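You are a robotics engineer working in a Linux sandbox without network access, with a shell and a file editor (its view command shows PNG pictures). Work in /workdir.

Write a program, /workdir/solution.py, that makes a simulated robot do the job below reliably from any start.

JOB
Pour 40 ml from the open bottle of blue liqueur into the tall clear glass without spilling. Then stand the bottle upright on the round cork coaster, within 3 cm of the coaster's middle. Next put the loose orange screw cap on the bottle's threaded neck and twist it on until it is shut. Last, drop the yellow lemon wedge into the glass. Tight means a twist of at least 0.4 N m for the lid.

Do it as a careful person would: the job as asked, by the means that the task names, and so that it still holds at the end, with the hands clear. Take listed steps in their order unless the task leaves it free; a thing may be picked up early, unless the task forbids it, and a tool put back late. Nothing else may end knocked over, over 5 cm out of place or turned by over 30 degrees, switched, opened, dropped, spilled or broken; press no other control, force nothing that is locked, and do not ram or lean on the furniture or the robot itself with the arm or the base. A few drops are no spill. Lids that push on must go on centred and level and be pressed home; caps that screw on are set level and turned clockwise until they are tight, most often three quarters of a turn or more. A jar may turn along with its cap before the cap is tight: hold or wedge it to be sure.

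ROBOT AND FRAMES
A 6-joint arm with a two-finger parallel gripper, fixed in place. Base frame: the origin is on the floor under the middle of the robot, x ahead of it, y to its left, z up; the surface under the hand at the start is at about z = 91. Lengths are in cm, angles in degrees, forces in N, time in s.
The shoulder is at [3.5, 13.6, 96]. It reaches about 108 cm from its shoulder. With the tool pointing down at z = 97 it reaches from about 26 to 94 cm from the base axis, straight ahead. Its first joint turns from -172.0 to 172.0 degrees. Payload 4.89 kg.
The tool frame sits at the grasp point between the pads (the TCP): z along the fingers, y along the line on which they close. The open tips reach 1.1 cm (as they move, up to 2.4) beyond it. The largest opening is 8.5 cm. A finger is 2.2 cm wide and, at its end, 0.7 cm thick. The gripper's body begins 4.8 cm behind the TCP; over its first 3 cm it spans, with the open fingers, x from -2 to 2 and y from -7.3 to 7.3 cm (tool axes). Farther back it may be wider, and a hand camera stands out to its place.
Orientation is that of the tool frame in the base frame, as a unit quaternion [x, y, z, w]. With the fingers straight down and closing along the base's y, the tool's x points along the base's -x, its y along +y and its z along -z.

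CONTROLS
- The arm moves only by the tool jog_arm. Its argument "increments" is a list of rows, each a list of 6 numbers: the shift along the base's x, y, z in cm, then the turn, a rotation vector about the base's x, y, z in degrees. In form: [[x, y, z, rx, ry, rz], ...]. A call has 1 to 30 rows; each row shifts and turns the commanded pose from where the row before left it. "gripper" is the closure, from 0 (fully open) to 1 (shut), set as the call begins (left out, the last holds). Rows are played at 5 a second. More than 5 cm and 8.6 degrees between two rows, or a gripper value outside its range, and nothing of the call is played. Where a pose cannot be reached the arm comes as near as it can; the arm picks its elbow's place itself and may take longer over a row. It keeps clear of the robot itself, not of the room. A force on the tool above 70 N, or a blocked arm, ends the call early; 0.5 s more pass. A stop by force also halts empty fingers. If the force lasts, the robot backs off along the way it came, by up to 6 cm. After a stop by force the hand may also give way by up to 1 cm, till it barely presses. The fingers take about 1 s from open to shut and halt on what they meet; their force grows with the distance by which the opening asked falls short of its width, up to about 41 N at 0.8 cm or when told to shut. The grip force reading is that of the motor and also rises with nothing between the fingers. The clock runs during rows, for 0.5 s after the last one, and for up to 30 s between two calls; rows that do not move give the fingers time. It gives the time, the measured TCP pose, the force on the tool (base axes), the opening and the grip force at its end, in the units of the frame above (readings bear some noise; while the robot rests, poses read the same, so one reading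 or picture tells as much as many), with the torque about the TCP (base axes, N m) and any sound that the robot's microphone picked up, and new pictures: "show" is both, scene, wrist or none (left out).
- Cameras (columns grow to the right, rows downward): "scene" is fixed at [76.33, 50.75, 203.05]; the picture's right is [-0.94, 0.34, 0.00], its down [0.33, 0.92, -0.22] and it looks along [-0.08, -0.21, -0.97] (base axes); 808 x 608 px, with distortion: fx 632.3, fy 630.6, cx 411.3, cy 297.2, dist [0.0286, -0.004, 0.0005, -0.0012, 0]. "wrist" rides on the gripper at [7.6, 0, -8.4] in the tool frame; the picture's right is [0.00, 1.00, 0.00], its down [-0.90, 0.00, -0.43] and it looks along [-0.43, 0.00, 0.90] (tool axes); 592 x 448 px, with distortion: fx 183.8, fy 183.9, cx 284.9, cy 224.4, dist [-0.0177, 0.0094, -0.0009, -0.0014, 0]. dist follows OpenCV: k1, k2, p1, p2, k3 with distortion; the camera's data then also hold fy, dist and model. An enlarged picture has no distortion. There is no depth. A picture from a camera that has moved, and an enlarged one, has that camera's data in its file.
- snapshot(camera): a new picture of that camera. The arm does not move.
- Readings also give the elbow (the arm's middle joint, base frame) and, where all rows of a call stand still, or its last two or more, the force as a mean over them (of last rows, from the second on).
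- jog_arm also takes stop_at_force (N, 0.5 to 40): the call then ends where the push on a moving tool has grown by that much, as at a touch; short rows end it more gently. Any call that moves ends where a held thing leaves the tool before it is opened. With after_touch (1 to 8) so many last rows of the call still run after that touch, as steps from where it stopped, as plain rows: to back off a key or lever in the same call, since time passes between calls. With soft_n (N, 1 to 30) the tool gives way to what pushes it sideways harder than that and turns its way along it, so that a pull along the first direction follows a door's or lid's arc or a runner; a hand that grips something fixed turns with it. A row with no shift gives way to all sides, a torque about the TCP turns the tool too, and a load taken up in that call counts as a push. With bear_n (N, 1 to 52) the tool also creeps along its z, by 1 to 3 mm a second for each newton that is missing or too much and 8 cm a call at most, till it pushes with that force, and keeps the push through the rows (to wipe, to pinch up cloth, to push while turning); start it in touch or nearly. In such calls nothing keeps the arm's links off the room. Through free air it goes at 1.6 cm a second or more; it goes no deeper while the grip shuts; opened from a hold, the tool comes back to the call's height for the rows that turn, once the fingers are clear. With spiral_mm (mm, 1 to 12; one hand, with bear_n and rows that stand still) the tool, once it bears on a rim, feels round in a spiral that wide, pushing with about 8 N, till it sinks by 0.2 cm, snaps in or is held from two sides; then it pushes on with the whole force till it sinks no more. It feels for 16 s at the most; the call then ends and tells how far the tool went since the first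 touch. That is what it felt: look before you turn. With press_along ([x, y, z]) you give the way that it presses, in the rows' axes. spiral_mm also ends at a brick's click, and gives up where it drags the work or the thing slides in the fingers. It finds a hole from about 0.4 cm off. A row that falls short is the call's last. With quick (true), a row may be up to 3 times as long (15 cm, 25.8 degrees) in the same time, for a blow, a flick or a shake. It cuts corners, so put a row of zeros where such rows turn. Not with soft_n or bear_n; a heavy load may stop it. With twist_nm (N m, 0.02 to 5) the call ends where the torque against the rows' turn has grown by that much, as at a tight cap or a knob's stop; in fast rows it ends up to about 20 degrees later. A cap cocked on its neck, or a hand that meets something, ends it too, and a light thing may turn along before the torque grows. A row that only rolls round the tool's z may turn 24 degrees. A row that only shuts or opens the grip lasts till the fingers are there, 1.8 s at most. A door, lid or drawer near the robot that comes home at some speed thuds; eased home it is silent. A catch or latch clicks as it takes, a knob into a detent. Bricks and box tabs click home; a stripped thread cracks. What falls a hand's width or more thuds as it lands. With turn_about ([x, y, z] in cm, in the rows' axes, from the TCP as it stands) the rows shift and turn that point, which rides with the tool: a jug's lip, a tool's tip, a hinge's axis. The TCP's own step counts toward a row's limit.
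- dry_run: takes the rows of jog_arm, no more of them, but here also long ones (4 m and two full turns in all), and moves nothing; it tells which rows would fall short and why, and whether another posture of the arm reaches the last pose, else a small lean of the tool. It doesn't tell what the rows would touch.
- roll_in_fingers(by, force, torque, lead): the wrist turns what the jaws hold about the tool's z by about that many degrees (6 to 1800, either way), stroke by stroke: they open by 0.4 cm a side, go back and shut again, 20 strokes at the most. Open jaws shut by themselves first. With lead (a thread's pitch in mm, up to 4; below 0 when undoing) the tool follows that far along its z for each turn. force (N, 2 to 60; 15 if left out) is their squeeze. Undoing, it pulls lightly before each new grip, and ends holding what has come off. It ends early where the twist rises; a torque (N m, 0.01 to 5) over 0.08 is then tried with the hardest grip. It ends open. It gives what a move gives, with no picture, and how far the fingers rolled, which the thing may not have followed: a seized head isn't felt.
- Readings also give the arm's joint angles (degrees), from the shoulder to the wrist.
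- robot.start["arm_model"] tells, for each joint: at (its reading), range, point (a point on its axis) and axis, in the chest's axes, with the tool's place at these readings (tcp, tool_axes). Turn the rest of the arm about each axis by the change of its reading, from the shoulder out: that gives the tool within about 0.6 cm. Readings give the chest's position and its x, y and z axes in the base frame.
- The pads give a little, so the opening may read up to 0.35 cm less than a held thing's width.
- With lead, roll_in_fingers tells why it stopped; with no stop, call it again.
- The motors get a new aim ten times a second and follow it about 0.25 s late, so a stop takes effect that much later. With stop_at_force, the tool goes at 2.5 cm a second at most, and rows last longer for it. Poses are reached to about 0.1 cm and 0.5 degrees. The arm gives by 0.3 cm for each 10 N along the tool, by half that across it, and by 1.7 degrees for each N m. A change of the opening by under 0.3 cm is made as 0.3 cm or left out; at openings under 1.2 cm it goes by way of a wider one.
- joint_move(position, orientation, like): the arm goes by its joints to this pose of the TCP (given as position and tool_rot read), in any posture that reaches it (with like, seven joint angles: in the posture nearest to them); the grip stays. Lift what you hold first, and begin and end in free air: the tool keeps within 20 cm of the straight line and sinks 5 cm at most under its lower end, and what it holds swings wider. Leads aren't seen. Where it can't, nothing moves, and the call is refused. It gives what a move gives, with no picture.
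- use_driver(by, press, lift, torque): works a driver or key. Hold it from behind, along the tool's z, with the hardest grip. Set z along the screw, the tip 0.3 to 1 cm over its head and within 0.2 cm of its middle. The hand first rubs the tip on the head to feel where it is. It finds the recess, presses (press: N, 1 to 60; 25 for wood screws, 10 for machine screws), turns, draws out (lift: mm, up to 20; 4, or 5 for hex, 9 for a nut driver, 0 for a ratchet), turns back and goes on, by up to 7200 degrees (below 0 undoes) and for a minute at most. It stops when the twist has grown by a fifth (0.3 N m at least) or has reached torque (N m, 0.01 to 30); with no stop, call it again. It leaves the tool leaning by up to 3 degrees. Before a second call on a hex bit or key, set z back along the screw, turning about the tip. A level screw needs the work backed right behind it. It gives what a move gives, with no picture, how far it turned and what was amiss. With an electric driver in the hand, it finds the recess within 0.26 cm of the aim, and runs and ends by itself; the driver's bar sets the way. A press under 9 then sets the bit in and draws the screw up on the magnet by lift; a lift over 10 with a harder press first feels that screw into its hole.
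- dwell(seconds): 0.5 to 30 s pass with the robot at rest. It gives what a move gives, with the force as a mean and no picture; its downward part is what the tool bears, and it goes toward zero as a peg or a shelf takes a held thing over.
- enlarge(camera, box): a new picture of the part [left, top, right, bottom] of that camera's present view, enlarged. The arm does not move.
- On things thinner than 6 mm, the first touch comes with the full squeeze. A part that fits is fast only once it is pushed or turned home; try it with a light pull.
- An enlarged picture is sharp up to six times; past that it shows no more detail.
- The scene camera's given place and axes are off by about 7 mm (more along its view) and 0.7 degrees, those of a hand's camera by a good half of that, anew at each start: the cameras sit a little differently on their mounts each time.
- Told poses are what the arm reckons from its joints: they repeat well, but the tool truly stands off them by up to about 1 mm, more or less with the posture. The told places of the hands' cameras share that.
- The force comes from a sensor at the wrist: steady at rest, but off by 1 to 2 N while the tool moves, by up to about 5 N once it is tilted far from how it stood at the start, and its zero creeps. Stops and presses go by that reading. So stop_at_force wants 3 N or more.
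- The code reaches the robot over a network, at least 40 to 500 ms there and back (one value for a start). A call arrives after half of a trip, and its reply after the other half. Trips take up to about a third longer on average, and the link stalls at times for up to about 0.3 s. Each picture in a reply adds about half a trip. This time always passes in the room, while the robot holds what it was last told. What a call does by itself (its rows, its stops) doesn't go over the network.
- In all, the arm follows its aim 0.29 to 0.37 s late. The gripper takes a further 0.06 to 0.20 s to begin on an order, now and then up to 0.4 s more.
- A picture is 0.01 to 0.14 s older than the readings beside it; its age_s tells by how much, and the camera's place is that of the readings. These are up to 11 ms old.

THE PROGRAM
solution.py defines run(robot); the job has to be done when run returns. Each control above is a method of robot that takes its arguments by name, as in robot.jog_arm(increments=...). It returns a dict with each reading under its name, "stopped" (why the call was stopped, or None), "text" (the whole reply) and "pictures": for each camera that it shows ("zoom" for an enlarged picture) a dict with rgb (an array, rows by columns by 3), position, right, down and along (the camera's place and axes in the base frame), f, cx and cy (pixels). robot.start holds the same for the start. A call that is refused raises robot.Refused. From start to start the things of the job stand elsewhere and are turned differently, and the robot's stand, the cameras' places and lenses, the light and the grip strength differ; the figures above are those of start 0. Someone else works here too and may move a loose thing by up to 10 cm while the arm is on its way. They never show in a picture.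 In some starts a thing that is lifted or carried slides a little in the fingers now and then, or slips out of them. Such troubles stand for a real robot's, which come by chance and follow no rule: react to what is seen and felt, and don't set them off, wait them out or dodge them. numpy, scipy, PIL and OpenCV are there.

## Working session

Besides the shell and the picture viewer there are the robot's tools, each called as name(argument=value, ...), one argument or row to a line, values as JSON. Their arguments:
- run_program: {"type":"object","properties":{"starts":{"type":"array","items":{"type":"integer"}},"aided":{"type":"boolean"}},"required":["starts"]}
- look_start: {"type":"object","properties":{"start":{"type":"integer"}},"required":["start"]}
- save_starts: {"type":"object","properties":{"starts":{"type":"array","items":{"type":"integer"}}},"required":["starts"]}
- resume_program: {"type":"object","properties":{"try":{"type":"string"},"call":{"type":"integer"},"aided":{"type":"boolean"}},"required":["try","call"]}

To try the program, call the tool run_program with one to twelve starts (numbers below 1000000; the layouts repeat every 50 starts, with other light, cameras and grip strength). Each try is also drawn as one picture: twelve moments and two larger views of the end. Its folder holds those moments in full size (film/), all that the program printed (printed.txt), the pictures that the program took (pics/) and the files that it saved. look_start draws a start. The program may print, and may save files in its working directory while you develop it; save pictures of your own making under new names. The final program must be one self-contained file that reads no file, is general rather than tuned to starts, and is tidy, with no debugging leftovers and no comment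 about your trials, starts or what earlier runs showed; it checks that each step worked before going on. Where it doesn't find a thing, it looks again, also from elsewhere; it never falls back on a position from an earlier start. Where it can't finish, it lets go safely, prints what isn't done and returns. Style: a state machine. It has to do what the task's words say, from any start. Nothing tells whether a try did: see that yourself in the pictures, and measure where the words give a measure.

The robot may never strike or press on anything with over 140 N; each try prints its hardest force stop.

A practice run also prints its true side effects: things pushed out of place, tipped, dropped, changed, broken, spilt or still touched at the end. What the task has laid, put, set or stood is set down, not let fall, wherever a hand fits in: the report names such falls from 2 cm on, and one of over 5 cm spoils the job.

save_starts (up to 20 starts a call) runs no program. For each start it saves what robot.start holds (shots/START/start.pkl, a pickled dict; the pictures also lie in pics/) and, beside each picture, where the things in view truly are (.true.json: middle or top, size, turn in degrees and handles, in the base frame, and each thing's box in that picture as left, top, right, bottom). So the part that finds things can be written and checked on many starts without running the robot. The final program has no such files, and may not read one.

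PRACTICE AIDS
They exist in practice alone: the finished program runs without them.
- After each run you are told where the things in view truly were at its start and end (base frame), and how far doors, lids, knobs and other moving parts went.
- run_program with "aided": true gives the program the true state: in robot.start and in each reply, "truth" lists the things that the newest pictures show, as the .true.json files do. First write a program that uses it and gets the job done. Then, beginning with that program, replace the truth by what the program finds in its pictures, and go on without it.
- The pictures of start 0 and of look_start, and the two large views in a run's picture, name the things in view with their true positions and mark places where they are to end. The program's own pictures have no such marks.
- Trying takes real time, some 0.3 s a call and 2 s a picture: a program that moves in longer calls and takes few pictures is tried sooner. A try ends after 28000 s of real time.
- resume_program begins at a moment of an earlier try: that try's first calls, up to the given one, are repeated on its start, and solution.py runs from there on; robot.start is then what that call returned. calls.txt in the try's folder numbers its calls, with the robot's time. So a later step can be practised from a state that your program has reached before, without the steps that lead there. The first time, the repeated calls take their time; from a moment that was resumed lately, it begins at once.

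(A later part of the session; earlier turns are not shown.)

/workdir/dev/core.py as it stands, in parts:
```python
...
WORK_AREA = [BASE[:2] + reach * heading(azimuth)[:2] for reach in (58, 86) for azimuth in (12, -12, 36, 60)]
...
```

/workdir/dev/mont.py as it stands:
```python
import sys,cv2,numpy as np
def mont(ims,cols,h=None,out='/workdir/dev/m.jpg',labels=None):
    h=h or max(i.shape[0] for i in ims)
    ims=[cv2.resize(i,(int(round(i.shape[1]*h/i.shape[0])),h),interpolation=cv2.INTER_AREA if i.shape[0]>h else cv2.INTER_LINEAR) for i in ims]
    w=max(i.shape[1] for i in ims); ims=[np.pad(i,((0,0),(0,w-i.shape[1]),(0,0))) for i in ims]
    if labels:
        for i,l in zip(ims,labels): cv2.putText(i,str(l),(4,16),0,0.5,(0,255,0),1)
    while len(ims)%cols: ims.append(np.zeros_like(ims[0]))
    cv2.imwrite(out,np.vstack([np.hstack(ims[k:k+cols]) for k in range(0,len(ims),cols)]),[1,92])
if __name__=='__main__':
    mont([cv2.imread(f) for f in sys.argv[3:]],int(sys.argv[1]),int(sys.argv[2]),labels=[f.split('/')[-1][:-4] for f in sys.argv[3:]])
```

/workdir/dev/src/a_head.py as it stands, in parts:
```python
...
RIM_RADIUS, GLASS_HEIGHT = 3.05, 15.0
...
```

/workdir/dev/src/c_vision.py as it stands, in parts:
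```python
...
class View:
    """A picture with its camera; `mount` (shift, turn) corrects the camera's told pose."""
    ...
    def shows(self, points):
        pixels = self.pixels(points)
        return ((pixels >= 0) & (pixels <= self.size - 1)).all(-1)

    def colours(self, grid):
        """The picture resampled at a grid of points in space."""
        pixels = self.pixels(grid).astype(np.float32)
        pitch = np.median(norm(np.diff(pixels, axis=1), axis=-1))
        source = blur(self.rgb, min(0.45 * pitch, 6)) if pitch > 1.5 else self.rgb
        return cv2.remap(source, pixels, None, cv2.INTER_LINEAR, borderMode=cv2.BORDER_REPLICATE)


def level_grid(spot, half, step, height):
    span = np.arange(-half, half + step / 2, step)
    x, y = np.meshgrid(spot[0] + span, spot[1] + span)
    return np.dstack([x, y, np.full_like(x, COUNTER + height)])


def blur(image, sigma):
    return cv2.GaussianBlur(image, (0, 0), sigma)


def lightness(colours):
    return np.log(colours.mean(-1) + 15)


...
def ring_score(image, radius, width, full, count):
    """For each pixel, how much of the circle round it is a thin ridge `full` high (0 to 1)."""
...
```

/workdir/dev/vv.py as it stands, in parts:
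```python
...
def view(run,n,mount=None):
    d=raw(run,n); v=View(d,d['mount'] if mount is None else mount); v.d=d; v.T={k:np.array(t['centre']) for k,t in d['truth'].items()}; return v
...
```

```bash
cd /workdir; cat dev/src/d_robot.py; sed -n 1,260p dev/src/e_job.py
```

```text
# ---------------------------------------------------------------- arm and cameras

class Arm:
    """The robot's moves, and its newest readings."""

    def __init__(self, robot):
        self.robot = robot
        self.note(robot.start)

    def note(self, reply):
        self.time, self.stopped, self.gap = reply["time"], bool(reply["stopped"]), reply["finger_gap"]
        self.place = np.array(reply["position"], float)
        self.axes = Rotation.from_quat(reply["tool_rot"]).as_matrix()
        self.joints = np.delete(np.array(reply["joint angles"], float), 2)
        self.force = np.array(reply.get("mean force", reply["ft_force"]), float)
        self.torque = np.array(reply["wrist_torque"], float)

    def jog(self, rows, **options):
        self.note(self.robot.jog_arm(increments=np.asarray(rows, float).tolist(), **options))

    def rest(self, seconds):
        self.note(self.robot.dwell(seconds=seconds))

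    def open_to(self, gap):
        self.jog([STILL] * 3, gripper=float(1 - gap / OPEN))

    def glide(self, places, axes, speed, **options):
        """Pass through poses, easing in and out, at `speed` cm a row; an unasked stop is trouble."""
        places = np.vstack([self.place, places])
        turns = Rotation.from_matrix([self.axes, *axes])
        angles = np.degrees((turns[1:] * turns[:-1].inv()).magnitude())
        marks = np.r_[0, np.cumsum(np.maximum(norm(np.diff(places, axis=0), axis=1), angles / 1.75) / speed + 1e-6)]
        ends = np.linspace(0, marks[-1], int(marks[-1] / 26) + 2)
        for first, last in zip(ends, ends[1:]):
            count = int(last - first) + 4
            pace = np.minimum(np.minimum(np.arange(count) + 1, count - np.arange(count)), 4)
            stops = np.minimum(first + (last - first) * np.cumsum(pace) / pace.sum(), marks[-1])
            way = np.column_stack([np.interp(stops, marks, column) for column in places.T])
            turning = np.array([self.axes, *Slerp(marks, turns)(stops).as_matrix()])
            self.jog(np.hstack([np.diff(way, axis=0, prepend=[self.place]), turn_between(turning[:-1], turning[1:])]),
                     **options)
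            if self.stopped and options:
                return
            if self.stopped or norm(self.place - way[-1]) > 1.5:
                raise Trouble("the arm was held up")

    def line(self, place, axes=None, speed=3.0, **options):
        self.glide([place], [self.axes if axes is None else axes], speed, **options)

    def settle(self, place, axes):
        """Go straight to a pose and take out what is left of the miss."""
        self.line(place, axes)
        if norm(place - self.place) > 0.08 or norm(turn_between(self.axes, axes)) > 0.4:
            self.line(place, axes)

    def unload(self):
        """Take back what the arm has given under a push from below."""
        for _ in range(3):
            if self.force[2] > 4:
                self.jog([[0, 0, self.force[2] * 0.05 / 5, 0, 0, 0]] * 5)

    def touch(self, shift, force, speed=0.4):
        """Move until something is touched; tells whether it was."""
        self.line(self.place + shift, speed=speed, stop_at_force=force)
        return self.stopped

    def drive(self, joints):
        place, axes, _ = skeleton(joints)
        self.note(self.robot.joint_move(position=place.tolist(), like=np.insert(joints, 2, 0).tolist(),
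                                        orientation=Rotation.from_matrix(axes).as_quat().tolist()))
        if self.stopped or abs(self.joints - joints).max() > 10:
            raise Trouble("the wrist did not change its posture")

    def follow(self, corners, speed):
        """Follow a path in joint space. Where the wrist changes its posture, the joints are driven directly."""
        path = joint_path(corners, 2.0)
        for leg in np.split(path, np.flatnonzero(np.diff(np.sign(path[:, 4]))) + 1):
            if leg[0, 4] * self.joints[4] < 0:
                self.drive(leg[0])
            self.glide(*skeleton(leg)[:2], speed)


class Camera:
    """One of the two cameras, with the correction of its mount."""

    def __init__(self, arm, name):
        self.arm, self.name, self.mount = arm, name, np.zeros(6)
        self.first = View(arm.robot.start["pictures"][name], self.mount)
        self.first_tool = arm.place, arm.axes

    def snapshot(self):
        return View(self.arm.robot.snapshot(camera=self.name)["pictures"][self.name], self.mount)

    def close_up(self, point, radius):
        """An enlarged picture round a point."""
        if self.name == "wrist":
            point = self.first_tool[0] + self.first_tool[1] @ ((point - self.arm.place) @ self.arm.axes)
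        ball = self.first.pixels(point + radius * np.vstack([np.eye(3), -np.eye(3)]))
        size = self.first.size
        half = size * np.clip((np.ptp(ball, axis=0) / size).max() * 0.55, 1 / 12, 1 / 2)
        middle = np.clip(self.first.pixels(point), half, size - half)
        box = np.r_[middle - half, middle + half].round().tolist()
        return View(self.arm.robot.enlarge(camera=self.name, box=box)["pictures"]["zoom"], self.mount)


def fit_hand_mount(sightings, spot):
    """The mount that brings the coaster's outlines, seen in pairs from opposite sides, onto one circle a pair."""
    def misses(values):
        mount, centres = values[:6], values[6:].reshape(-1, 2)
        errors = [mount / (0.3, 0.3, 0.7, 0.35, 0.35, 0.35), (centres[0] - centres[1]) / 0.05]
        for view, points, pair in sightings:
            landed = view.landing(view.rays(points), points[:, 2], mount)
            errors.append((norm(landed - centres[pair], axis=1) - COASTER_RADIUS) / 0.05)
        return np.concatenate(errors)

    fit = least_squares(misses, np.r_[np.zeros(6), spot, spot], loss="soft_l1")
    return fit.x[:6], fit.x[6:8], 0.05 * np.median(abs(fit.fun))


def fit_scene_mount(view, seen, true):
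    """The least correction of the fixed camera's mount that puts a point where it truly is."""
    def misses(mount):
        return np.r_[mount / np.repeat([0.7, 0.7], 3), (view.landing(view.rays(seen), seen[2], mount) - true) / 0.05]
    return least_squares(misses, np.zeros(6)).x


# ---------------------------------------------------------------- the job

HEIGHTS = {"bottle": BOTTLE_HEIGHT, "glass": GLASS_HEIGHT, "coaster": 0.4, "cap": 1.2, "lemon": 0.3, "lime": 0.3}
HELD_GAPS = {"bottle": (6.7, 7.8), "cap": (3.1, 3.7), "lemon": (1.5, 5.0)}
WORK_AREA = [BASE[:2] + reach * heading(azimuth)[:2] for reach in (58, 86) for azimuth in (12, -12, 36, 60)]
STEPS = {"poured": "pour the measure", "stood": "stand the bottle on the coaster", "capped": "put the cap on",
         "tight": "twist the cap tight", "garnished": "drop the lemon wedge into the glass"}
MOST_VISITS = {"line_up": 40, "dose": 24, "recover": 16, "seek": 3}  # and 10 for any other state
AFTER_TROUBLE = {"give_up": "let_go", "let_go": None}  # and "recover" after any other state


class Job:
    """A state machine: each state is a method that returns the name of the next one."""

    def __init__(self, robot):
        self.arm = Arm(robot)
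        self.scene, self.hand = Camera(self.arm, "scene"), Camera(self.arm, "wrist")
        self.room = Room(self.scene.first.place)
        self.room.note_arm(self.arm.joints, OPEN)
        self.seen = {}  # where the fixed camera last saw each thing that stands on the counter
        self.missing = set()  # the things that have to be found before the job can go on
        self.lengthwise = 0.0  # azimuth of the lemon wedge
        self.base = 0.0  # height of the bottle's foot above the counter
        self.calibrated, self.done = False, set()
        self.holding, self.origin, self.taken = None, None, None  # the held thing, its spot, and the joints at it
        self.grip, self.pour = None, None
        self.poured, self.doses = 0.0, []
        self.cap, self.lean = None, 0  # the cap's foot in the tool frame, and the lean of the fingers on it
        self.edges = None  # how the hand camera saw the cap when it was taken
        self.wedge = None  # the wedge's middle and length in the tool frame
        self.failed = []  # the hand's axes in pinches that did not lift the wedge
        self.crowded = False  # whether the wedge has to be laid elsewhere, where the hand has room round it

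    def run(self, state):
        visits = Counter()
        while state:
            visits[state] += 1
            if visits[state] > MOST_VISITS.get(state, 10):
                state = "give_up"
            try:
                state = self.step(state)
            except (Trouble, self.arm.robot.Refused) as trouble:
                print(f"{state}: {trouble}")
                dbg("TROUBLE", trouble)
                state = AFTER_TROUBLE.get(state, "recover")
        undone = [words for step, words in STEPS.items() if step not in self.done]
        if self.poured > 1.15 * MEASURE:
            undone.insert(0, "keep to the measure")
        print("Not done: " + "; ".join(undone) if undone else "All done.")

    def step(self, state):
        return getattr(self, state)()

    def next_state(self):
        if self.missing:
            return "seek"
        if not self.calibrated:
            return "calibrate"
        if "stood" not in self.done:
            if norm(self.room.spots["coaster"] - BASE[:2]) > PALM_REACH:
                return "draw_coaster"
            if self.crowded:
                return "shift_lemon" if self.holding else "take_lemon"
            if self.holding != "bottle":
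                return "take_bottle"
            return "stand_bottle" if "poured" in self.done else "aim"
        if "capped" not in self.done:
            return "set_cap" if self.holding else "take_cap"
        if "tight" not in self.done:
            return "tighten_cap"
        if "garnished" not in self.done:
            return "take_lemon" if not self.holding else "shift_lemon" if self.crowded else "drop_lemon"
        return None

    # ------------------------------------------------------------ looking

    def find(self, view, name, spot, half):
        if name == "bottle":
            return find_bottle(view, spot, half, self.base)
        if name == "glass":
            return find_glass(view, spot, half, empty=half > 15 and not self.poured)
        covered = [(self.room.spots["bottle"], BOTTLE_RADIUS + 0.3, 31)] if "bottle" in self.room.spots else []
        if self.poured:
            covered.append((self.room.spots["glass"], RIM_RADIUS, 6))
        if "stood" in self.done:
            covered.append((self.room.spots["coaster"], COASTER_RADIUS + 0.7, COASTER_HEIGHT))
        found = find_low_things(view, spot, half + POSTS[name][0][0] + 1, HEIGHTS[name], covered)
        spot, lengthwise = found.get(name, (None, 0))
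        if name == "lemon" and spot is not None:
            self.lengthwise = lengthwise
        return spot

    def top(self, name):
        return at(self.room.spots[name], HEIGHTS[name] + self.base * (name == "bottle"))

    def hides(self, point, radius):
        return self.room.hidden(self.arm.joints, self.arm.gap, self.load(), point, radius) > 1.5

    def note(self, name, spot):
        self.seen[name] = spot
        self.missing.discard(name)
        self.room.put(name, spot)

    def watch(self):
        """Look at all that stands on the counter; returns the names of the things that have been moved."""
        view, moved = self.scene.snapshot(), []
        for name, before in self.seen.items():
            if not self.hides(self.top(name), POSTS[name][-1][0]):
                spot = self.find(view, name, before, 12)
                if spot is not None and norm(spot - before) > 1.2:
                    dbg("moved", name, before, spot, TRUE.get(name, {}).get("centre"))
                    self.note(name, spot)
                    moved.append(name)
        return moved

    def search(self, name):
        """Find a thing anew: where it was and then all over, with the fixed camera and then from the hand."""
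        dbg("search", name)
        self.missing.add(name)
        last = [self.room.spots[name]] if name in self.room.spots else []
        for camera, spot in itertools.product((self.scene, self.hand), last + WORK_AREA):
            point = at(spot, HEIGHTS[name])
            if camera is self.hand and self.holding != "bottle":
                self.travel(plan_overview(self.room, spot), OVERHAND)
            elif self.hides(point, 12):
                self.stand_aside(point, 12)
            found = self.find(camera.close_up(point, 22), name, spot, 17)
            if found is not None:
                dbg("found", name, found, TRUE.get(name, {}).get("centre"))
                return self.note(name, found)
        raise Trouble(f"the {name} is nowhere to be seen")

    def look_at_cap(self):
        return self.hand.close_up(self.arm.place + self.arm.axes @ self.cap + UP, 3.5)

    def cap_edges(self, view, slide):
        """The edges of the held cap, had it slid so far along the fingers."""
        return edge_misses(view, self.arm.place + self.arm.axes @ (self.cap + (0, 0, slide)))

    def follow_cap(self):
        """Follow a slide of the held cap along the fingers; tells whether it still sits well."""
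        view = self.look_at_cap()
        dbg("cap change", self.cap_edges(view, 0.0) - self.edges)
        if abs(self.cap_edges(view, 0.0) - self.edges)[1] < 0.13:
            return True
        misfit, slide = min((norm(self.cap_edges(view, slide) - self.edges), slide) for slide in np.arange(-7, 8) / 10)
        dbg("cap slide", slide, misfit)
        self.cap[2] += slide
        return misfit < 0.17 and 2.2 < self.cap[2] < 3.6

    def find_capped(self):
        """The axis of the capped bottle, from the hand above it."""
        spot, top = self.room.spots["bottle"], COASTER_HEIGHT + CAPPED_HEIGHT
        view = self.hand.close_up(at(spot, top - 1), 4.5)
        spot = fit_round(view, spot, CAP_RADIUS, top - CAP_HEIGHT, top, (1.2, 0.6, 0.3))[0]
        dbg("capped", spot, TRUE.get("cap", {}).get("centre"), TRUE.get("bottle", {}).get("tilt"))
        if spot is None:
            raise Trouble("the cap is not on the bottle")
        self.room.put("bottle", spot)
        return spot

    # ------------------------------------------------------------ moving

    def load(self):
        return self.grip.load() if self.holding == "bottle" else SMALL_LOAD if self.holding else ()

    def go(self, joints, straight=False):
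        corners = [self.arm.joints, joints]
        if not straight:
            corners = self.room.route(*corners, self.arm.gap, self.load(), self.holding == "bottle")
        self.arm.follow(corners, 3.2 if self.holding or straight else 4.4)
        self.check_hold()

    def travel(self, pose, posture, straight=False):
        joints = joints_for(*pose, posture)
        if joints is None:
            raise Trouble("a pose is out of reach")
        self.go(joints, straight)

    def stand_aside(self, point, radius):
        self.go(self.room.aside(self.arm.joints, self.arm.gap, self.load(), point, radius))

    def holds(self, name):
        return HELD_GAPS[name][0] < self.arm.gap < HELD_GAPS[name][1]

    def check_hold(self):
        if self.holding and not self.holds(self.holding):
            raise Trouble(f"the {self.holding} is not in the fingers")

    def descend(self, *poses):
        for pose in poses[:-1]:
            self.arm.line(*pose)
        self.arm.line(*poses[-1], speed=1.0, stop_at_force=8)
        if self.arm.stopped:
            raise Trouble("the fingers came down on something")

    def take(self, name, lift, speed=1.2):
        """Lift the thing that the fingers have shut on."""
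        self.holding, self.origin, self.taken = name, self.room.spots.pop(name), self.arm.joints
        self.seen.pop(name, None)
        self.check_hold()
        self.arm.line(self.arm.place + lift * UP, speed=speed)
        self.check_hold()

    def put_back(self):
        """Carry the held thing back to where it was taken, and set it down."""
        place, axes, _ = skeleton(self.taken)
        rise = 11 if self.holding == "bottle" else 4
        self.travel((place + rise * UP, axes), np.sign(self.taken[4]))
        self.set_down(rise + 1)

    def set_down(self, depth):
        """Lower the held thing onto its spot, and draw the hand back."""
        arm = self.arm
        arm.touch(-depth * UP, 6)
        arm.open_to(min(arm.gap + 2.5, OPEN))
        self.note(self.holding, self.origin)
        self.holding = None
        arm.line(arm.place - 7.5 * arm.axes[:, 2], speed=1.5)

    def tilt(self):
        return np.degrees(np.arccos(np.clip((self.arm.axes @ turn(Y, self.grip.pitch))[2, 0], -1, 1)))

    def tip(self, tilt, back):
        self.arm.glide(*zip(*[self.pour.pose(angle, back) for angle in np.linspace(self.tilt(), tilt, 12)]), 3.2)

    def right_bottle(self):
        """Draw the bottle back from the glass and bring it upright."""
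        if norm(self.arm.place - self.pour.ready()[0]) < Pour.BACK / 2:
            self.tip(READY, 0)
            self.arm.line(*self.pour.ready(Pour.BACK))
        self.grip.pitch = self.grip.upright_pitch
        self.tip(0, Pour.BACK)
        self.pour = None

    def clear_hand(self):
        """Take the hand off what it touches; returns the name of a thing that has slipped from the fingers."""
        arm = self.arm
        arm.rest(0.5)
        arm.unload()
        lost = self.holding if self.holding and not self.holds(self.holding) else None
        if lost == "bottle" and arm.gap > 2 * MOUTH_RADIUS and not self.pour:
            arm.touch(-8 * UP, 6)
        if lost:
            self.holding, self.pour = None, None
            arm.open_to(OPEN if lost == "bottle" else 5.5)
            self.room.put(lost, arm.place if arm.place[2] > COUNTER + 20 else self.origin)
        if self.pour:
            self.right_bottle()
        if not self.holding and self.room.clearance(arm.joints, arm.gap)[0] < 1.5:
            arm.line(arm.place - 7 * arm.axes[:, 2], speed=1.5)
        return lost

    # ------------------------------------------------------------ states

    def survey(self):
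        view, middle = self.scene.first, np.mean(WORK_AREA, 0)
        for name in HEIGHTS:
            spot = self.find(view, name, middle, 58)
            if spot is not None:
```

```bash
cd /workdir; sed -n 260,620p dev/src/e_job.py
```

```text
            if spot is not None:
                self.note(name, spot)
        self.room.edges = counter_edges(view, WORK_AREA)
        self.missing = set(HEIGHTS) - set(self.seen) - {"lime"}
        return self.next_state()

    def seek(self):
        for name in sorted(self.missing):
            self.search(name)
        return self.next_state()

    def calibrate(self):
        """Correct the hand camera's mount on the coaster, and then the fixed camera's."""
        places, azimuth = plan_calibration(self.room)
        self.travel((places[0], downward(azimuth)), OVERHAND)
        spot, sightings = self.room.spots["coaster"], []
        for pair, roll in ((0, 0), (1, 0), (1, 180), (0, 180)):
            if pair and roll:
                self.arm.jog([[0, 0, 0, 0, 0, -20]] * 9)
            if sightings:
                self.arm.line(places[pair], downward(azimuth - roll))
            view = self.hand.close_up(self.top("coaster"), COASTER_RADIUS + 3.5)
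            centre, points = fit_round(view, spot, COASTER_RADIUS, 0.0, COASTER_HEIGHT, (3.0, 1.2, 0.8))
            if centre is None:
                self.search("coaster")
                return "calibrate"
            sightings.append((view, points, pair))
        self.hand.mount, spot, miss = fit_hand_mount(sightings, spot)
        dbg("mount", self.hand.mount, spot, miss, TRUE.get("coaster", {}).get("centre"))
        before = self.seen["coaster"]
        self.search("coaster")
        if miss > 0.06 or norm(self.seen["coaster"] - before) > 1.2:
            return "calibrate"
        view = self.scene.first
        self.scene.mount = fit_scene_mount(view, at(self.seen["coaster"], HEIGHTS["coaster"]), spot)
        for name, seen in self.seen.items():
            point = at(seen, HEIGHTS[name])
            self.note(name, view.landing(view.rays(point), point[2], self.scene.mount))
        self.room.put("coaster", spot)
        self.calibrated, self.crowded = True, bottle_would_block_lemon(self.room, self.lengthwise)
        return self.next_state()

    def draw_coaster(self):
        """Slide the coaster a little nearer, so that the palm will reach the cap."""
        if self.holding:
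            self.put_back()
        arm, ((behind, axes), drawn) = self.arm, plan_drawing(self.room)
        arm.open_to(4.0)
        self.travel((behind + 4 * UP, axes), OVERHAND)
        arm.line(behind + 1.5 * UP, axes)
        if coaster_edge_shows(self.hand.close_up(self.top("coaster"), 9), self.room.spots["coaster"], behind):
            self.descend((behind, axes))
            arm.line(*drawn, speed=0.4, stop_at_force=10)
        arm.line(behind + 4 * UP, speed=1.5)
        self.search("coaster")
        dbg("drawn", self.room.spots["coaster"], TRUE.get("coaster", {}).get("centre"))
        self.crowded = bottle_would_block_lemon(self.room, self.lengthwise)
        return self.next_state()

    def take_bottle(self):
        arm, spot = self.arm, self.room.spots["bottle"]
        self.grip, azimuth = plan_bottle_grip(self.room, self.base)
        arm.open_to(OPEN)
        self.travel(self.grip.approach(spot, azimuth, self.base)[0], SIDEWAYS)
        if self.watch():
            return "take_bottle"
        spot = find_neck(self.hand.close_up(self.top("bottle") - 2 * UP, 5), spot, self.base)
        dbg("collar", spot, TRUE.get("bottle", {}).get("centre"))
        if spot is None:
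            self.search("bottle")
            return "take_bottle"
        self.room.put("bottle", spot)
        look, short, around = self.grip.approach(spot, azimuth, self.base)
        for pose, speed in ((short, 3.0), (around, 1.2)):
            arm.line(*pose, speed=speed)
            arm.rest(0.5)
            if "bottle" in self.watch():
                arm.line(*short, speed=1.5)
                arm.line(*look)
                return "take_bottle"
        arm.open_to(0)
        gripped = bottle_pattern(self.hand.snapshot(), arm.place, arm.axes)
        self.take("bottle", 8, speed=0.8)
        likeness = np.corrcoef(gripped, bottle_pattern(self.hand.snapshot(), arm.place, arm.axes))[0, 1]
        dbg("likeness", likeness)
        if likeness < 0.8:
            print("The bottle has slid in the fingers: taking it afresh.")
            self.set_down(9)
        return self.next_state()

    def aim(self):
        self.pour = None
        pour = plan_pour(self.room, self.grip)
        self.travel(pour.pose(0, Pour.BACK), SIDEWAYS)
        if self.watch():
            return "aim"
        self.pour = pour
        self.tip(READY, Pour.BACK)
        return "line_up"

    def line_up(self):
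        """Bring the mouth over the glass, as the fixed camera sees the two."""
        arm, pour, grip = self.arm, self.pour, self.grip
        arm.line(*pour.ready())
        self.check_hold()
        axes = arm.axes @ turn(Y, grip.pitch)
        reach = (COLLAR_FOOT + COLLAR_TOP) / 2 - grip.height
        collar = arm.place + reach * axes[:, 0]
        view = self.scene.close_up((collar + self.top("glass")) / 2, 10)
        glass = self.find(view, "glass", pour.glass, 3)
        shifts = np.arange(-6, 3, 0.1)[:, None, None] * axes[:, 0] + np.arange(-3.5, 3.5, 0.1)[:, None] * axes[:, 2]
        shift = find_collar(view, collar, axes, shifts)
        dbg("line up", glass, TRUE.get("glass", {}).get("centre"), None if shift is None else shift @ axes)
        if glass is None or shift is None:
            self.right_bottle()
            self.search("glass")
            return "aim"
        along, _, beyond = shift @ axes
        grip.height -= along
        grip.pitch -= np.degrees(np.arctan2(beyond, reach))
        moved = norm(glass - pour.glass)
        pour.glass = glass
        self.note("glass", glass)
        if grip.height > SHOULDER:
            self.right_bottle()
            self.put_back()
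            return "take_bottle"
        return "line_up" if max(moved, norm(shift)) > 1.0 else "dose"

    def dose(self):
        """Pour part of what is missing, by the clock, and then read the level."""
        arm, pour = self.arm, self.pour
        brim, portion = fit_brim(self.doses) + self.poured / ML_PER_DEGREE, 0.9 + 0.44 * (MEASURE - self.poured)
        self.tip(brim + (portion / (2.5 * FLOW)) ** (2 / 3), 0)
        began, tilt = arm.time, self.tilt()
        waits = abs(outflow(tilt - brim, 2.3 + 0.2 * np.arange(9)) - portion).argmin()
        places, axes = map(np.array, zip(*[pour.pose(tilt - back) for back in (0, 1.5, 4, 8, 13, 17, 20, 22)]))
        arm.jog([*[STILL] * waits, *np.hstack([np.diff(places, axis=0), turn_between(axes[:-1], axes[1:])])])
        seconds = arm.time - began - 0.2
        arm.line(*pour.ready(Pour.BACK))
        self.check_hold()
        volume = gauge(self.hand.close_up(at(pour.glass, 2.5), 4.0), pour.glass)
        dbg("DOSE %.2f %.2f %.1f past %.2f wanted %.1f predicted %.1f got %.1f" % (tilt, seconds, volume, tilt - brim, portion, outflow(tilt - brim, seconds), volume - self.poured))
        self.doses.append((tilt, seconds, self.poured, volume))
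        self.poured = volume
        stalled = len(self.doses) > 5 and volume < self.doses[-6][2] + 2
        if volume < MEASURE - (3.0 if stalled else 2.0):
            return "give_up" if stalled else "line_up"
        self.done.add("poured")
        print(f"The glass holds {volume:.1f} ml.")
        self.right_bottle()
        return "stand_bottle"

    def stand_bottle(self):
        arm, spot = self.arm, self.room.spots["coaster"]
        azimuth = cheapest(hold_options(self.room, spot, COASTER_HEIGHT, self.grip), "the coaster is out of reach")
        rise = 3.5 + SLACK
        self.travel(self.grip.pose(spot, azimuth, rise), SIDEWAYS)
        view = self.scene.close_up(self.top("coaster"), 9)
        coaster = fit_round(view, spot, COASTER_RADIUS, 0.0, COASTER_HEIGHT, (1.0, 0.7))[0]
        dbg("coaster", coaster, TRUE.get("coaster", {}).get("centre"))
        if coaster is None or norm(coaster - spot) > 0.6:
            self.search("coaster")
            if norm(self.seen["coaster"] - spot) > 0.6:
                return self.next_state()
            self.travel(self.grip.pose(spot, azimuth, rise), SIDEWAYS)
        if not arm.touch(-(rise + 1.5) * UP, 6):
            raise Trouble("the bottle did not come to rest")
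        arm.open_to(OPEN)
        self.holding, self.base = None, COASTER_HEIGHT
        self.note("bottle", spot)
        arm.line(arm.place - 7.5 * heading(azimuth), speed=1.5)
        arm.line(*self.grip.approach(spot, azimuth, self.base)[0])
        spot = find_neck(self.hand.close_up(self.top("bottle") - 2 * UP, 5), spot, self.base)
        dbg("collar", spot, TRUE.get("bottle", {}).get("centre"))
        if spot is None:
            raise Trouble("the bottle does not stand where it was put")
        self.note("bottle", spot)
        if norm(spot - self.room.spots["coaster"]) < COASTER_RADIUS - BOTTLE_RADIUS:
            self.done.add("stood")
            del self.seen["coaster"]
        return self.next_state()

    def take_cap(self):
        arm = self.arm
        self.watch()
        posture, azimuth, self.lean = plan_cap_grip(self.room)
        axes = downward(azimuth, self.lean)
        arm.open_to(5.5)
        self.travel(pinch_poses(self.room.spots["cap"], axes, 5.5, 0.5)[0], posture)
        view = self.hand.close_up(self.top("cap"), 4.5)
        spot = fit_round(view, self.room.spots["cap"], CAP_RADIUS, 0, CAP_HEIGHT, (1.2, 0.6, 0.3))[0]
        dbg("cap", spot, TRUE.get("cap", {}).get("centre"))
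        if spot is None:
            self.search("cap")
            return "take_cap"
        self.room.put("cap", spot)
        look, pinch = pinch_poses(spot, axes, 5.5, 0.5)
        self.descend(look, pinch)
        self.cap = (at(spot, 0) - arm.place) @ arm.axes * (1, 0, 1)
        arm.open_to(0)
        self.edges = self.cap_edges(self.look_at_cap(), 0.0)
        dbg("edges", self.edges)
        if (abs(self.edges) > (0.6, 0.25)).any():
            arm.open_to(5.5)
            arm.line(*look, speed=1.5)
            return "take_cap"
        self.take("cap", 7)
        return "set_cap"

    def set_cap(self):
        arm = self.arm
        _, azimuth, stroke = plan_screwing(self.room, self.lean, self.cap)
        axes = downward(azimuth, self.lean)
        mouth = self.top("bottle")
        self.travel(cap_pose(mouth, self.cap, axes, HOVER), OVERHAND)
        if not self.follow_cap():
            self.put_back()
            return "take_cap"
        spot = find_neck(self.hand.close_up(mouth - UP, 5), mouth[:2], self.base)
        dbg("collar", spot, TRUE.get("bottle", {}).get("centre"))
        if spot is None:
            self.search("bottle")
            return "set_cap"
        self.room.put("bottle", spot)
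        if norm(spot - self.room.spots["coaster"]) > 2.8:
            self.done.discard("stood")
            self.base = 0.0
            self.put_back()
            self.search("coaster")
            return "take_bottle"
        arm.settle(*cap_pose(spot, self.cap, axes, 0.8))
        arm.touch(-3.5 * UP, 5, 0.3)
        dbg("sunk", self.top("bottle") - arm.place - arm.axes @ self.cap, self.lean, stroke)
        rows = [STILL] * 3 + [[0, 0, 0, 0, 0, -8]] * (stroke // 8)
        while rows:
            arm.jog(rows[:30], bear_n=15, twist_nm=0.15, turn_about=(arm.axes @ self.cap).tolist(),
                    press_along=[0, 0, -1])
            rows = [] if arm.stopped else rows[30:]
        sunk = self.top("bottle") - arm.place - arm.axes @ self.cap
        dbg("sunk", sunk)
        arm.unload()
        if sunk[2] < 1.4:
            arm.line(arm.place + (3 + sunk[2]) * UP, speed=1.0)
            self.put_back()
            return "take_cap"
        arm.open_to(OPEN)
        self.holding = None
        self.done.add("capped")
        del self.seen["bottle"]
        return "tighten_cap"

    def tighten_cap(self):
        """Turn the cap with the palm, pressing so hard that the bottle holds until the cap is tight."""
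        arm = self.arm
        azimuth, above = plan_palm(self.room)
        self.go(above, straight=norm(arm.place - self.top("bottle")) < 5)
        spot = self.find_capped()
        self.travel(palm_pose(spot, azimuth, 0.6), OVERHAND, straight=True)
        arm.settle(*palm_pose(spot, azimuth, 0.6))
        zero, twists = arm.torque[2], [0.0]
        if not arm.touch(-1.3 * UP, 6):
            raise Trouble("the palm did not meet the cap")
        arm.jog([STILL] * 10, bear_n=45)
        arm.rest(0.5)
        while arm.joints[5] < 140 and min(twists[-2:]) < TIGHT + 0.04 and sum(twist > 0.3 for twist in twists) < 5:
            give = (arm.force - PALM_PUSH * UP) * (0.012, 0.012, 0.009)
            arm.jog([[*give, 0, 0, 0]] * 4 + [[0, 0, 0, 0, 0, -3.0]] * (9 if max(twists) < 0.1 else 5))
            twists.append(arm.torque[2] - zero)
            if arm.stopped or twists[-1] < max(twists) - 0.15 or norm(arm.place - palm_pose(spot, 0)[0]) > 0.9:
                break
        proud = arm.place[2] - palm_pose(spot, 0)[0][2]
        dbg("twists", np.array(twists), "proud", proud)
        arm.unload()
        self.go(np.r_[above[:5], arm.joints[5]], straight=True)
        if norm(self.find_capped() - self.room.spots["coaster"]) > 3.0:
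            raise Trouble("the bottle has crept off the coaster")
        if sum(twist > TIGHT for twist in twists) >= 2 and abs(proud) < 0.35:
            self.done.add("tight")
            print(f"The cap is tight at {max(twists):.2f} N m.")
            self.go(raised(arm.joints, COUNTER + 40, 10), straight=True)
        return self.next_state()

    def take_lemon(self):
        arm = self.arm
        self.watch()
        before, planned = self.room.spots["lemon"], self.lengthwise
        posture, axes, gap = cheapest(lemon_grips(self.room, planned, self.failed), "no way to take the lemon wedge")
        arm.open_to(gap)
        self.travel(pinch_poses(before, axes, gap, 0.2)[0], posture)
        spot = self.find(self.hand.close_up(self.top("lemon"), 5), "lemon", before, 3)
        dbg("lemon", spot, self.lengthwise, TRUE.get("lemon", {}).get("centre"), TRUE.get("lemon", {}).get("yaw"), "lean", np.degrees(np.arccos(min(1, -axes[2, 2]))))
        if spot is None:
            self.search("lemon")
            spot = self.room.spots["lemon"]
            self.travel(pinch_poses(before, axes, gap, 0.2)[0], posture)
        self.room.put("lemon", spot)
        if norm(spot - before) > 1.5 or abs((self.lengthwise - planned + 90) % 180 - 90) > 12:
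            return "take_lemon"
        self.descend(*pinch_poses(spot, axes, gap, 0.2))
        middle = (at(spot, WEDGE_HEIGHT / 2) - arm.place) @ arm.axes * (1, 0, 1)
        self.wedge = middle, heading(self.lengthwise) @ arm.axes
        self.failed.append(axes)
        arm.open_to(PINCH)
        self.take("lemon", 6)
        self.failed.pop()
        self.crowded |= gap == ASKEW
        return self.next_state()

    def shift_lemon(self):
        self.crowded = False
        self.origin, self.taken = plan_laying(self.room, skeleton(self.taken)[1])
        self.put_back()
        return self.next_state()

    def drop_lemon(self):
        arm, before = self.arm, self.room.spots["glass"]
        posture, place, axes = plan_drop(self.room, *self.wedge)
        self.travel((place + 5 * UP, axes), posture)
        arm.line(place, axes, speed=1.5)
        glass = self.find(self.scene.close_up(self.top("glass"), 9), "glass", before, 0.8)
        dbg("glass", glass, TRUE.get("glass", {}).get("centre"))
        if glass is None:
            arm.line(place + 5 * UP, axes)
            self.search("glass")
            if norm(self.room.spots["glass"] - before) > 0.6:
                return "drop_lemon"
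            self.travel((place + 5 * UP, axes), posture)
            arm.line(place, axes, speed=1.5)
        self.check_hold()
        arm.open_to(min(arm.gap + 2.5, OPEN))
        self.holding = None
        arm.line(place + 5 * UP)
        self.stand_aside(at(before, 3), 12)
        if holds_wedge(self.scene.close_up(at(before, 3), 9), before):
            self.done.add("garnished")
        else:
            self.search("lemon")
        return self.next_state()

    def recover(self):
        """Find out what the hand still holds and where things are, and go on."""
        lost = self.clear_hand()
        if lost:
            self.search(lost)
        self.watch()
        return self.next_state()

    def give_up(self):
        self.clear_hand()
        if self.holding:
            self.put_back()

    def let_go(self):
        self.clear_hand()
        if self.holding:
            self.set_down(self.arm.place[2] - COUNTER)


def run(robot):
    Job(robot).run("survey")
```

View /workdir/runs/064_start212/film.png

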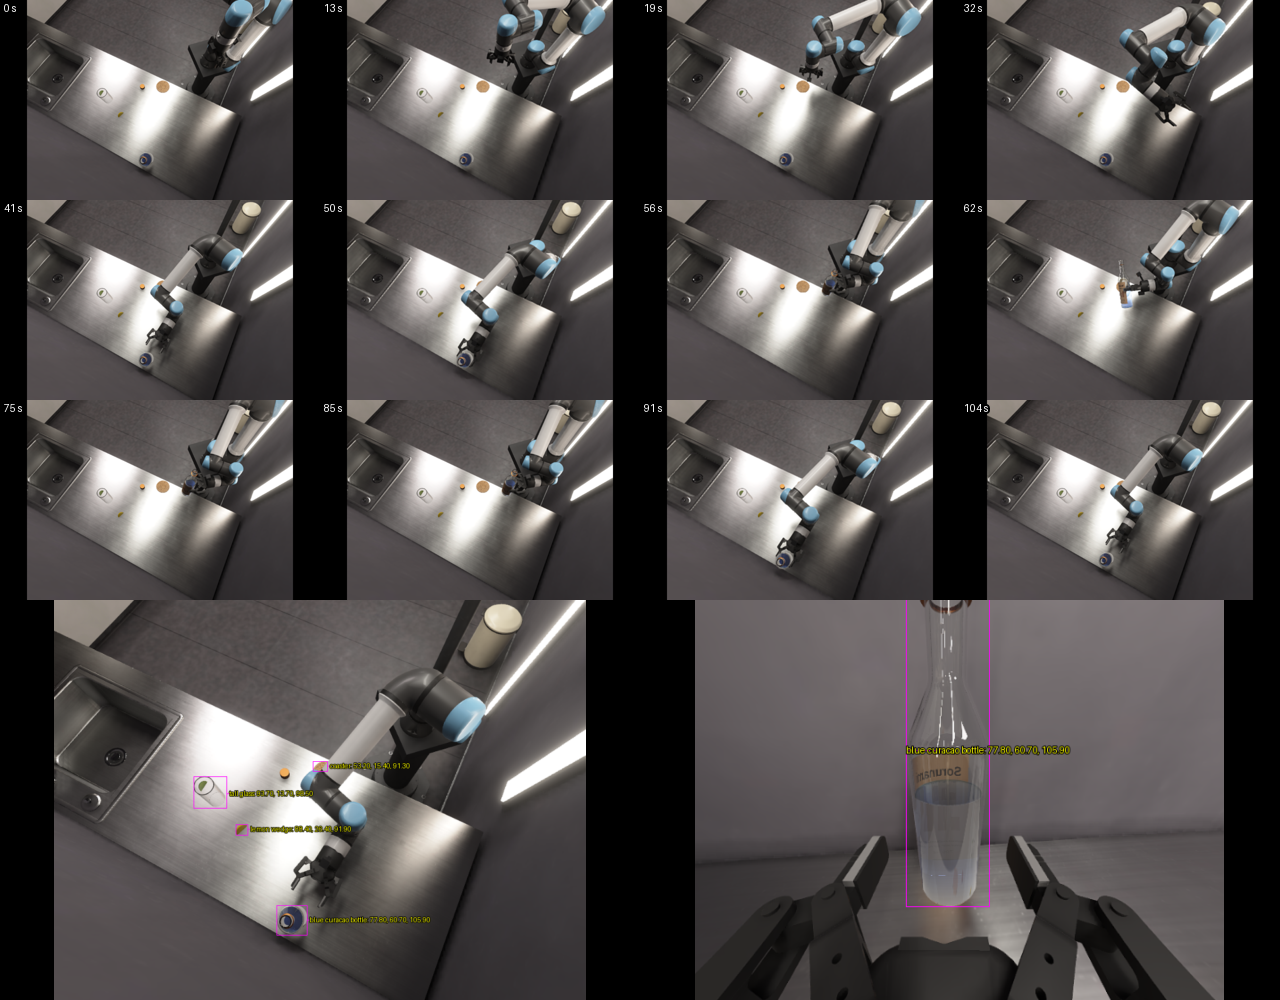

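```bash
cd /workdir/dev; cat > t212.py <<'EOF'
import sys, json, glob, numpy as np, cv2
from PIL import Image
import core
from core import *
def load(p):
    d=json.load(open(p[:-4]+'.json'))
    d=d.get('camera',d)
    d['rgb']=np.array(Image.open(p).convert('RGB'))
    return d
if __name__=='__main__':
    print(open('../runs/064_start212/pics/001_zoom.json').read())
    print(open('../runs/064_start212/pics/000_scene.json').read())
EOF
python t212.py; python mont.py 4 330 ../runs/064_start212/pics/00[1-8]_zoom.png
```

```text
{"position": [68.66, 59.56, 201.07], "right": [-0.9503, 0.3113, 0.0], "down": [0.2937, 0.8969, -0.3306], "along": [-0.1029, -0.3142, -0.9438], "f": 1532.0, "cx": 536.8, "cy": 492.2, "age_s": 0.126}
{"position": [68.66, 59.56, 201.07], "right": [-0.9503, 0.3113, 0.0], "down": [0.2937, 0.8969, -0.3306], "along": [-0.1029, -0.3142, -0.9438], "f": 482.9, "cx": 411.3, "cy": 297.2, "fy": 481.7, "dist": [0.0286, -0.004, 0.0005, -0.0012, 0], "model": "radial", "age_s": 0.12}
```

View /workdir/dev/m.jpg

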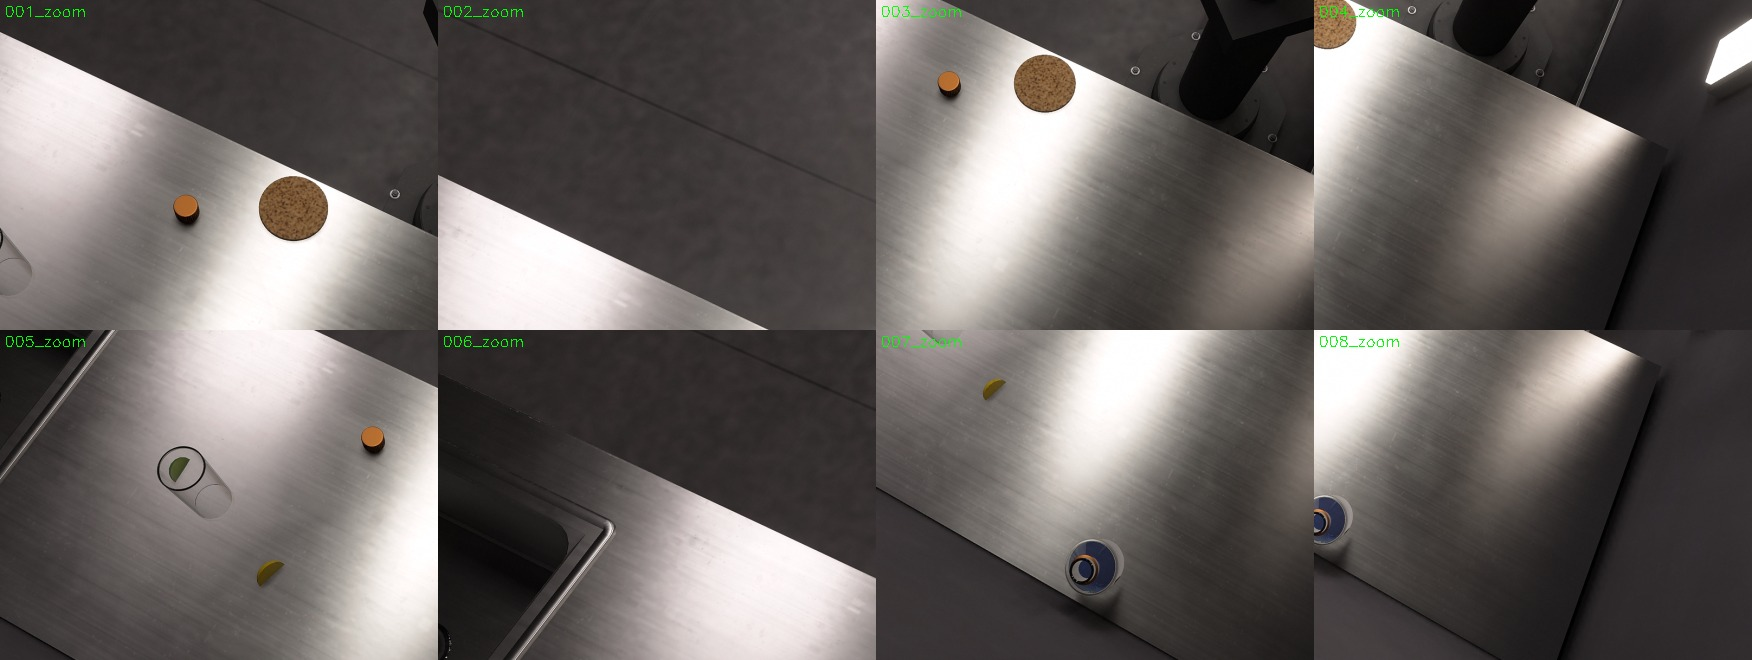

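```bash
cd /workdir/dev; cat > t212b.py <<'EOF'
from t212 import *
R='../runs/064_start212/pics/'
def parts(view, spot, half):
    step = 0.14 if half > 8 else 0.07
    grid = level_grid(spot, half + RIM_RADIUS + 1, step, GLASS_HEIGHT)
    light = blur(lightness(view.colours(grid)), 0.09 / step)
    score = ring_score(-light, RIM_RADIUS / step, 0.45 / step, 0.06, 28) * view.shows(grid)
    score *= abs(grid[..., :2] - spot).max(-1) <= half
    shade = cv2.blur(light, (int(12 / step),) * 2) - blur(light, 1.2 / step)
    i=np.unravel_index(score.argmax(),score.shape)
    s2=score*np.clip(1.8 - shade / 0.15, 0, 1)
    j=np.unravel_index(s2.argmax(),score.shape)
    return grid[i][:2].round(1), score[i].round(2), shade[i].round(2), grid[j][:2].round(1), s2[j].round(2)
v=View(load(R+'000_scene.png'),np.zeros(6))
print(parts(v,np.mean(WORK_AREA,0),58))
for k in range(1,9):
    v=View(load(R+'%03d_zoom.png'%k),np.zeros(6)); print(k,parts(v,WORK_AREA[k-1],17))
for k,n in enumerate([11,13]):
    v=View(load(R+'%03d_zoom.png'%n),np.zeros(6)); print(n,parts(v,WORK_AREA[k],17))
EOF
python t212b.py; python mont.py 3 400 ../runs/064_start212/pics/01[1368]_zoom.png ../runs/064_start212/pics/052_zoom.png; sed -n 300,330p src/b_room.py; ls shots | tr '\n' ' '; ls *.py
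```

```text
(array([119.2,  -6.2]), np.float32(0.99), np.float32(0.3), array([10.7, 17.6]), np.float32(0.42))
1 (array([55.3, 21.8]), np.float32(0.43), np.float32(0.45), array([59.3, 18.2]), np.float32(0.23))
2 (array([ 57.9, -21.9]), np.float32(0.19), np.float32(-0.02), array([ 57.9, -21.9]), np.float32(0.19))
3 (array([56.8, 20.7]), np.float32(0.43), np.float32(0.43), array([37.9, 26.5]), np.float32(0.23))
4 (array([26.3, 39.5]), np.float32(0.28), np.float32(0.27), array([31.7, 37.6]), np.float32(0.2))
5 (array([93.9, 12.7]), np.float32(0.98), np.float32(0.26), array([92.2, 15. ]), np.float32(0.32))
6 (array([ 99.9, -16. ]), np.float32(0.36), np.float32(-0.07), array([ 99.9, -16. ]), np.float32(0.36))
7 (array([78. , 63.1]), np.float32(0.33), np.float32(0.02), array([78. , 63.1]), np.float32(0.33))
8 (array([37.2, 71.1]), np.float32(0.18), np.float32(0.01), array([37.2, 71.1]), np.float32(0.18))
11 (array([52. , 13.1]), np.float32(0.48), np.float32(-0.11), array([52. , 13.1]), np.float32(0.48))
13 (array([52.2,  4.8]), np.float32(0.54), np.float32(-0.24), array([52.2,  4.8]), np.float32(0.54))
    return ML_PER_DEGREE * (past - (past ** -0.5 + FLOW * seconds / (2 * ML_PER_DEGREE)) ** -2)


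def fit_brim(doses):
    """The tilt at which the unpoured liqueur reached the lip, from doses (tilt, seconds, volume before, after)."""
    brims = FULL + np.arange(-3, 10, 0.02)
    misfit = 0.1 * (brims - FULL) ** 2
    for tilt, seconds, before, after in doses:
        expected, got = outflow(tilt - brims - before / ML_PER_DEGREE, seconds), after - before
        misfit = 0.75 * misfit + ((expected - got) / (1 + 0.05 * (expected + abs(got)))) ** 2
    return brims[misfit.argmin()]


def palm_pose(spot, azimuth, above=0.0):
    """The open hand with its palm on the cap of the bottle that stands on the coaster."""
    return at(spot, COASTER_HEIGHT + CAPPED_HEIGHT - PALM + above), downward(azimuth)


def plan_palm(room):
    """The azimuth that leaves most room to turn clockwise, and the hand's joint angles clear above the cap."""
    def options():
        spot = room.spots["bottle"]
        across = heading(azimuth_of(spot - BASE[:2]) - 90)
        for azimuth, lean in itertools.product(range(0, 360, 10), (0, 10, 20, 30)):
            place, axes = palm_pose(spot, azimuth, 7.5)
            low = joints_for(*palm_pose(spot, azimuth, 0.6), OVERHAND)
            high = joints_for(place, turn(across, lean) @ axes, OVERHAND)
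            if low is not None and high is not None and high[2] > 12 and abs(high[5] - low[5]) < 30:
                yield low[5] + 3 * lean, (azimuth, high)
    return cheapest(options(), "the palm does not reach the cap")

c1.py
ck.py
core.py
d1.py
d2.py
d3.py
d4.py
d5.py
d6.py
d7.py
d8.py
d9.py
e1.py
e2.py
e3.py
e4.py
e5.py
ed.py
endp.py
final.py
g1.py
g10.py
g2.py
g3.py
g4.py
g5.py
g6.py
g7.py
g8.py
g9.py
lib.py
mont.py
p1.py
s1.py
s2.py
sheet.py
sim.py
t1.py
t10.py
t11.py
t12.py
t13.py
t14.py
t15.py
t2.py
t212.py
t212b.py
t3.py
t4.py
t5.py
t6.py
t7.py
t8.py
t9.py
tab.py
v1.py
v2.py
vis.py
vv.py
w1.py
wrap.py
wrapper.pyls: cannot access 'shots': No such file or directory
```

View /workdir/dev/m.jpg

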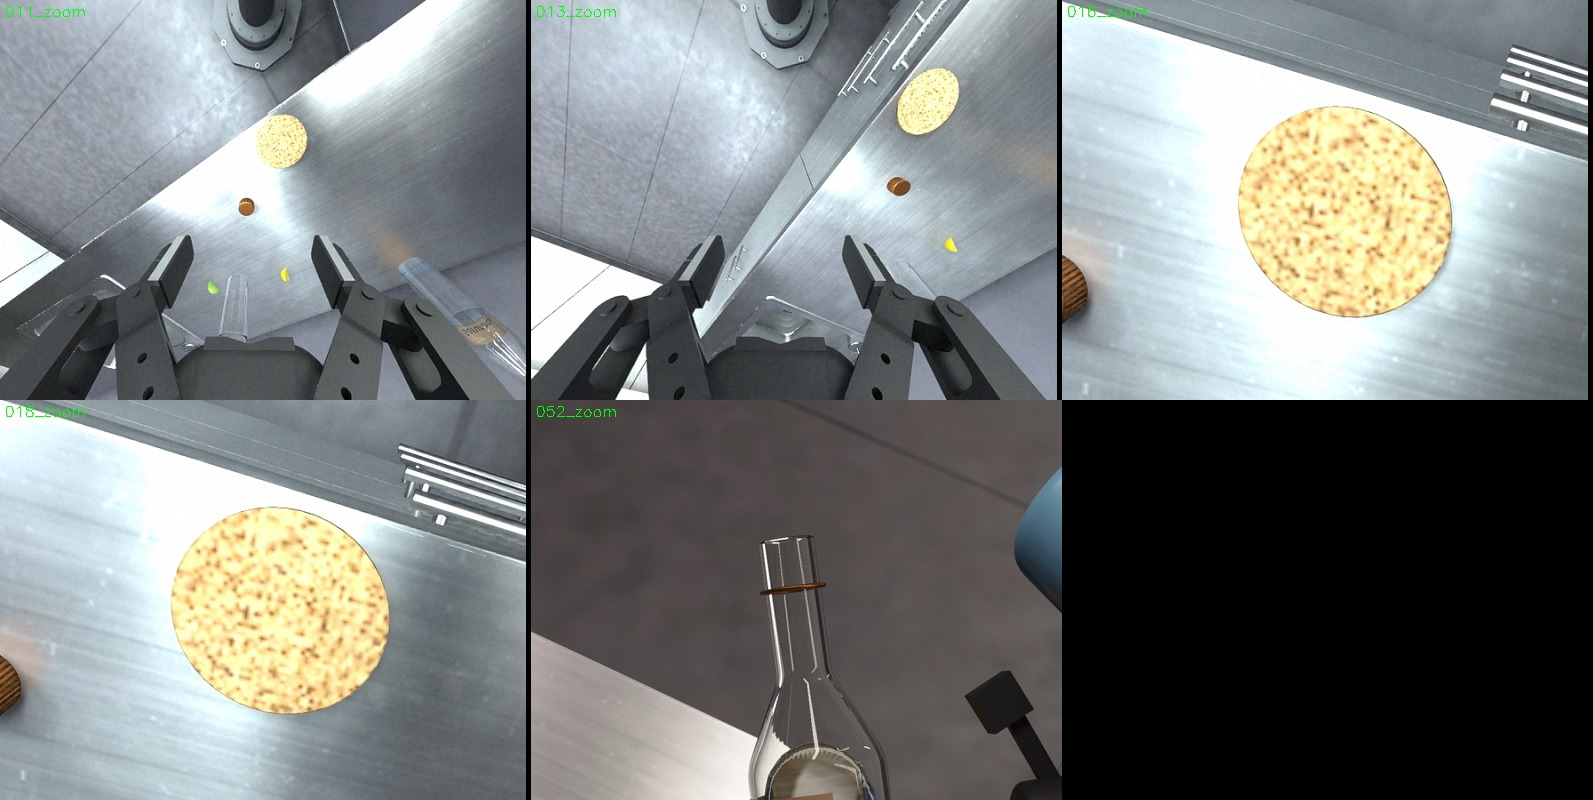

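```bash
cd /workdir; ls shots | wc -l; ls shots | tr '\n' ' '; ls shots/0 shots/0/pics; cat shots/0/pics/000_scene.true.json | head -c 1500; ls runs | wc -l; nproc
```

```text
100
0 1 10 11 12 13 14 15 16 17 18 19 2 20 21 22 23 24 25 26 27 28 29 3 30 31 32 33 34 35 36 37 38 39 4 40 41 42 43 44 45 46 47 48 49 5 50 51 52 53 54 55 56 57 58 59 6 60 61 62 63 64 65 66 67 68 69 7 70 71 72 73 74 75 76 77 78 79 8 80 81 82 83 84 85 86 87 88 89 9 90 91 92 93 94 95 96 97 98 99 shots/0:
pics
start.pkl

shots/0/pics:
000_scene.json
000_scene.png
000_scene.true.json
000_wrist.json
000_wrist.png
000_wrist.true.json
{"time_s": 0.0, "things": [{"name": "blue curacao bottle", "centre": [72.6, 54.7, 105.9], "size": [7.4, 7.4, 29.8], "yaw": 104.0, "tilt": 0, "foot_top_z": [91.0, 120.8], "box": [421, 429, 474, 481]}, {"name": "tall glass", "centre": [84.8, 40.5, 98.5], "size": [6.4, 6.2, 15.0], "yaw": -53.0, "tilt": 0, "foot_top_z": [91.0, 106.0], "box": [319, 372, 366, 416]}, {"name": "coaster", "centre": [70.2, 26.2, 91.3], "size": [10.0, 10.0, 0.6], "yaw": -139.0, "tilt": 0, "foot_top_z": [91.0, 91.6], "box": [372, 269, 428, 323]}, {"name": "lemon wedge", "centre": [102.6, -4.5, 91.9], "size": [4.8, 2.1, 1.8], "yaw": 110.0, "tilt": 0, "foot_top_z": [91.0, 92.8], "box": [169, 196, 188, 217]}]}184
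2
```

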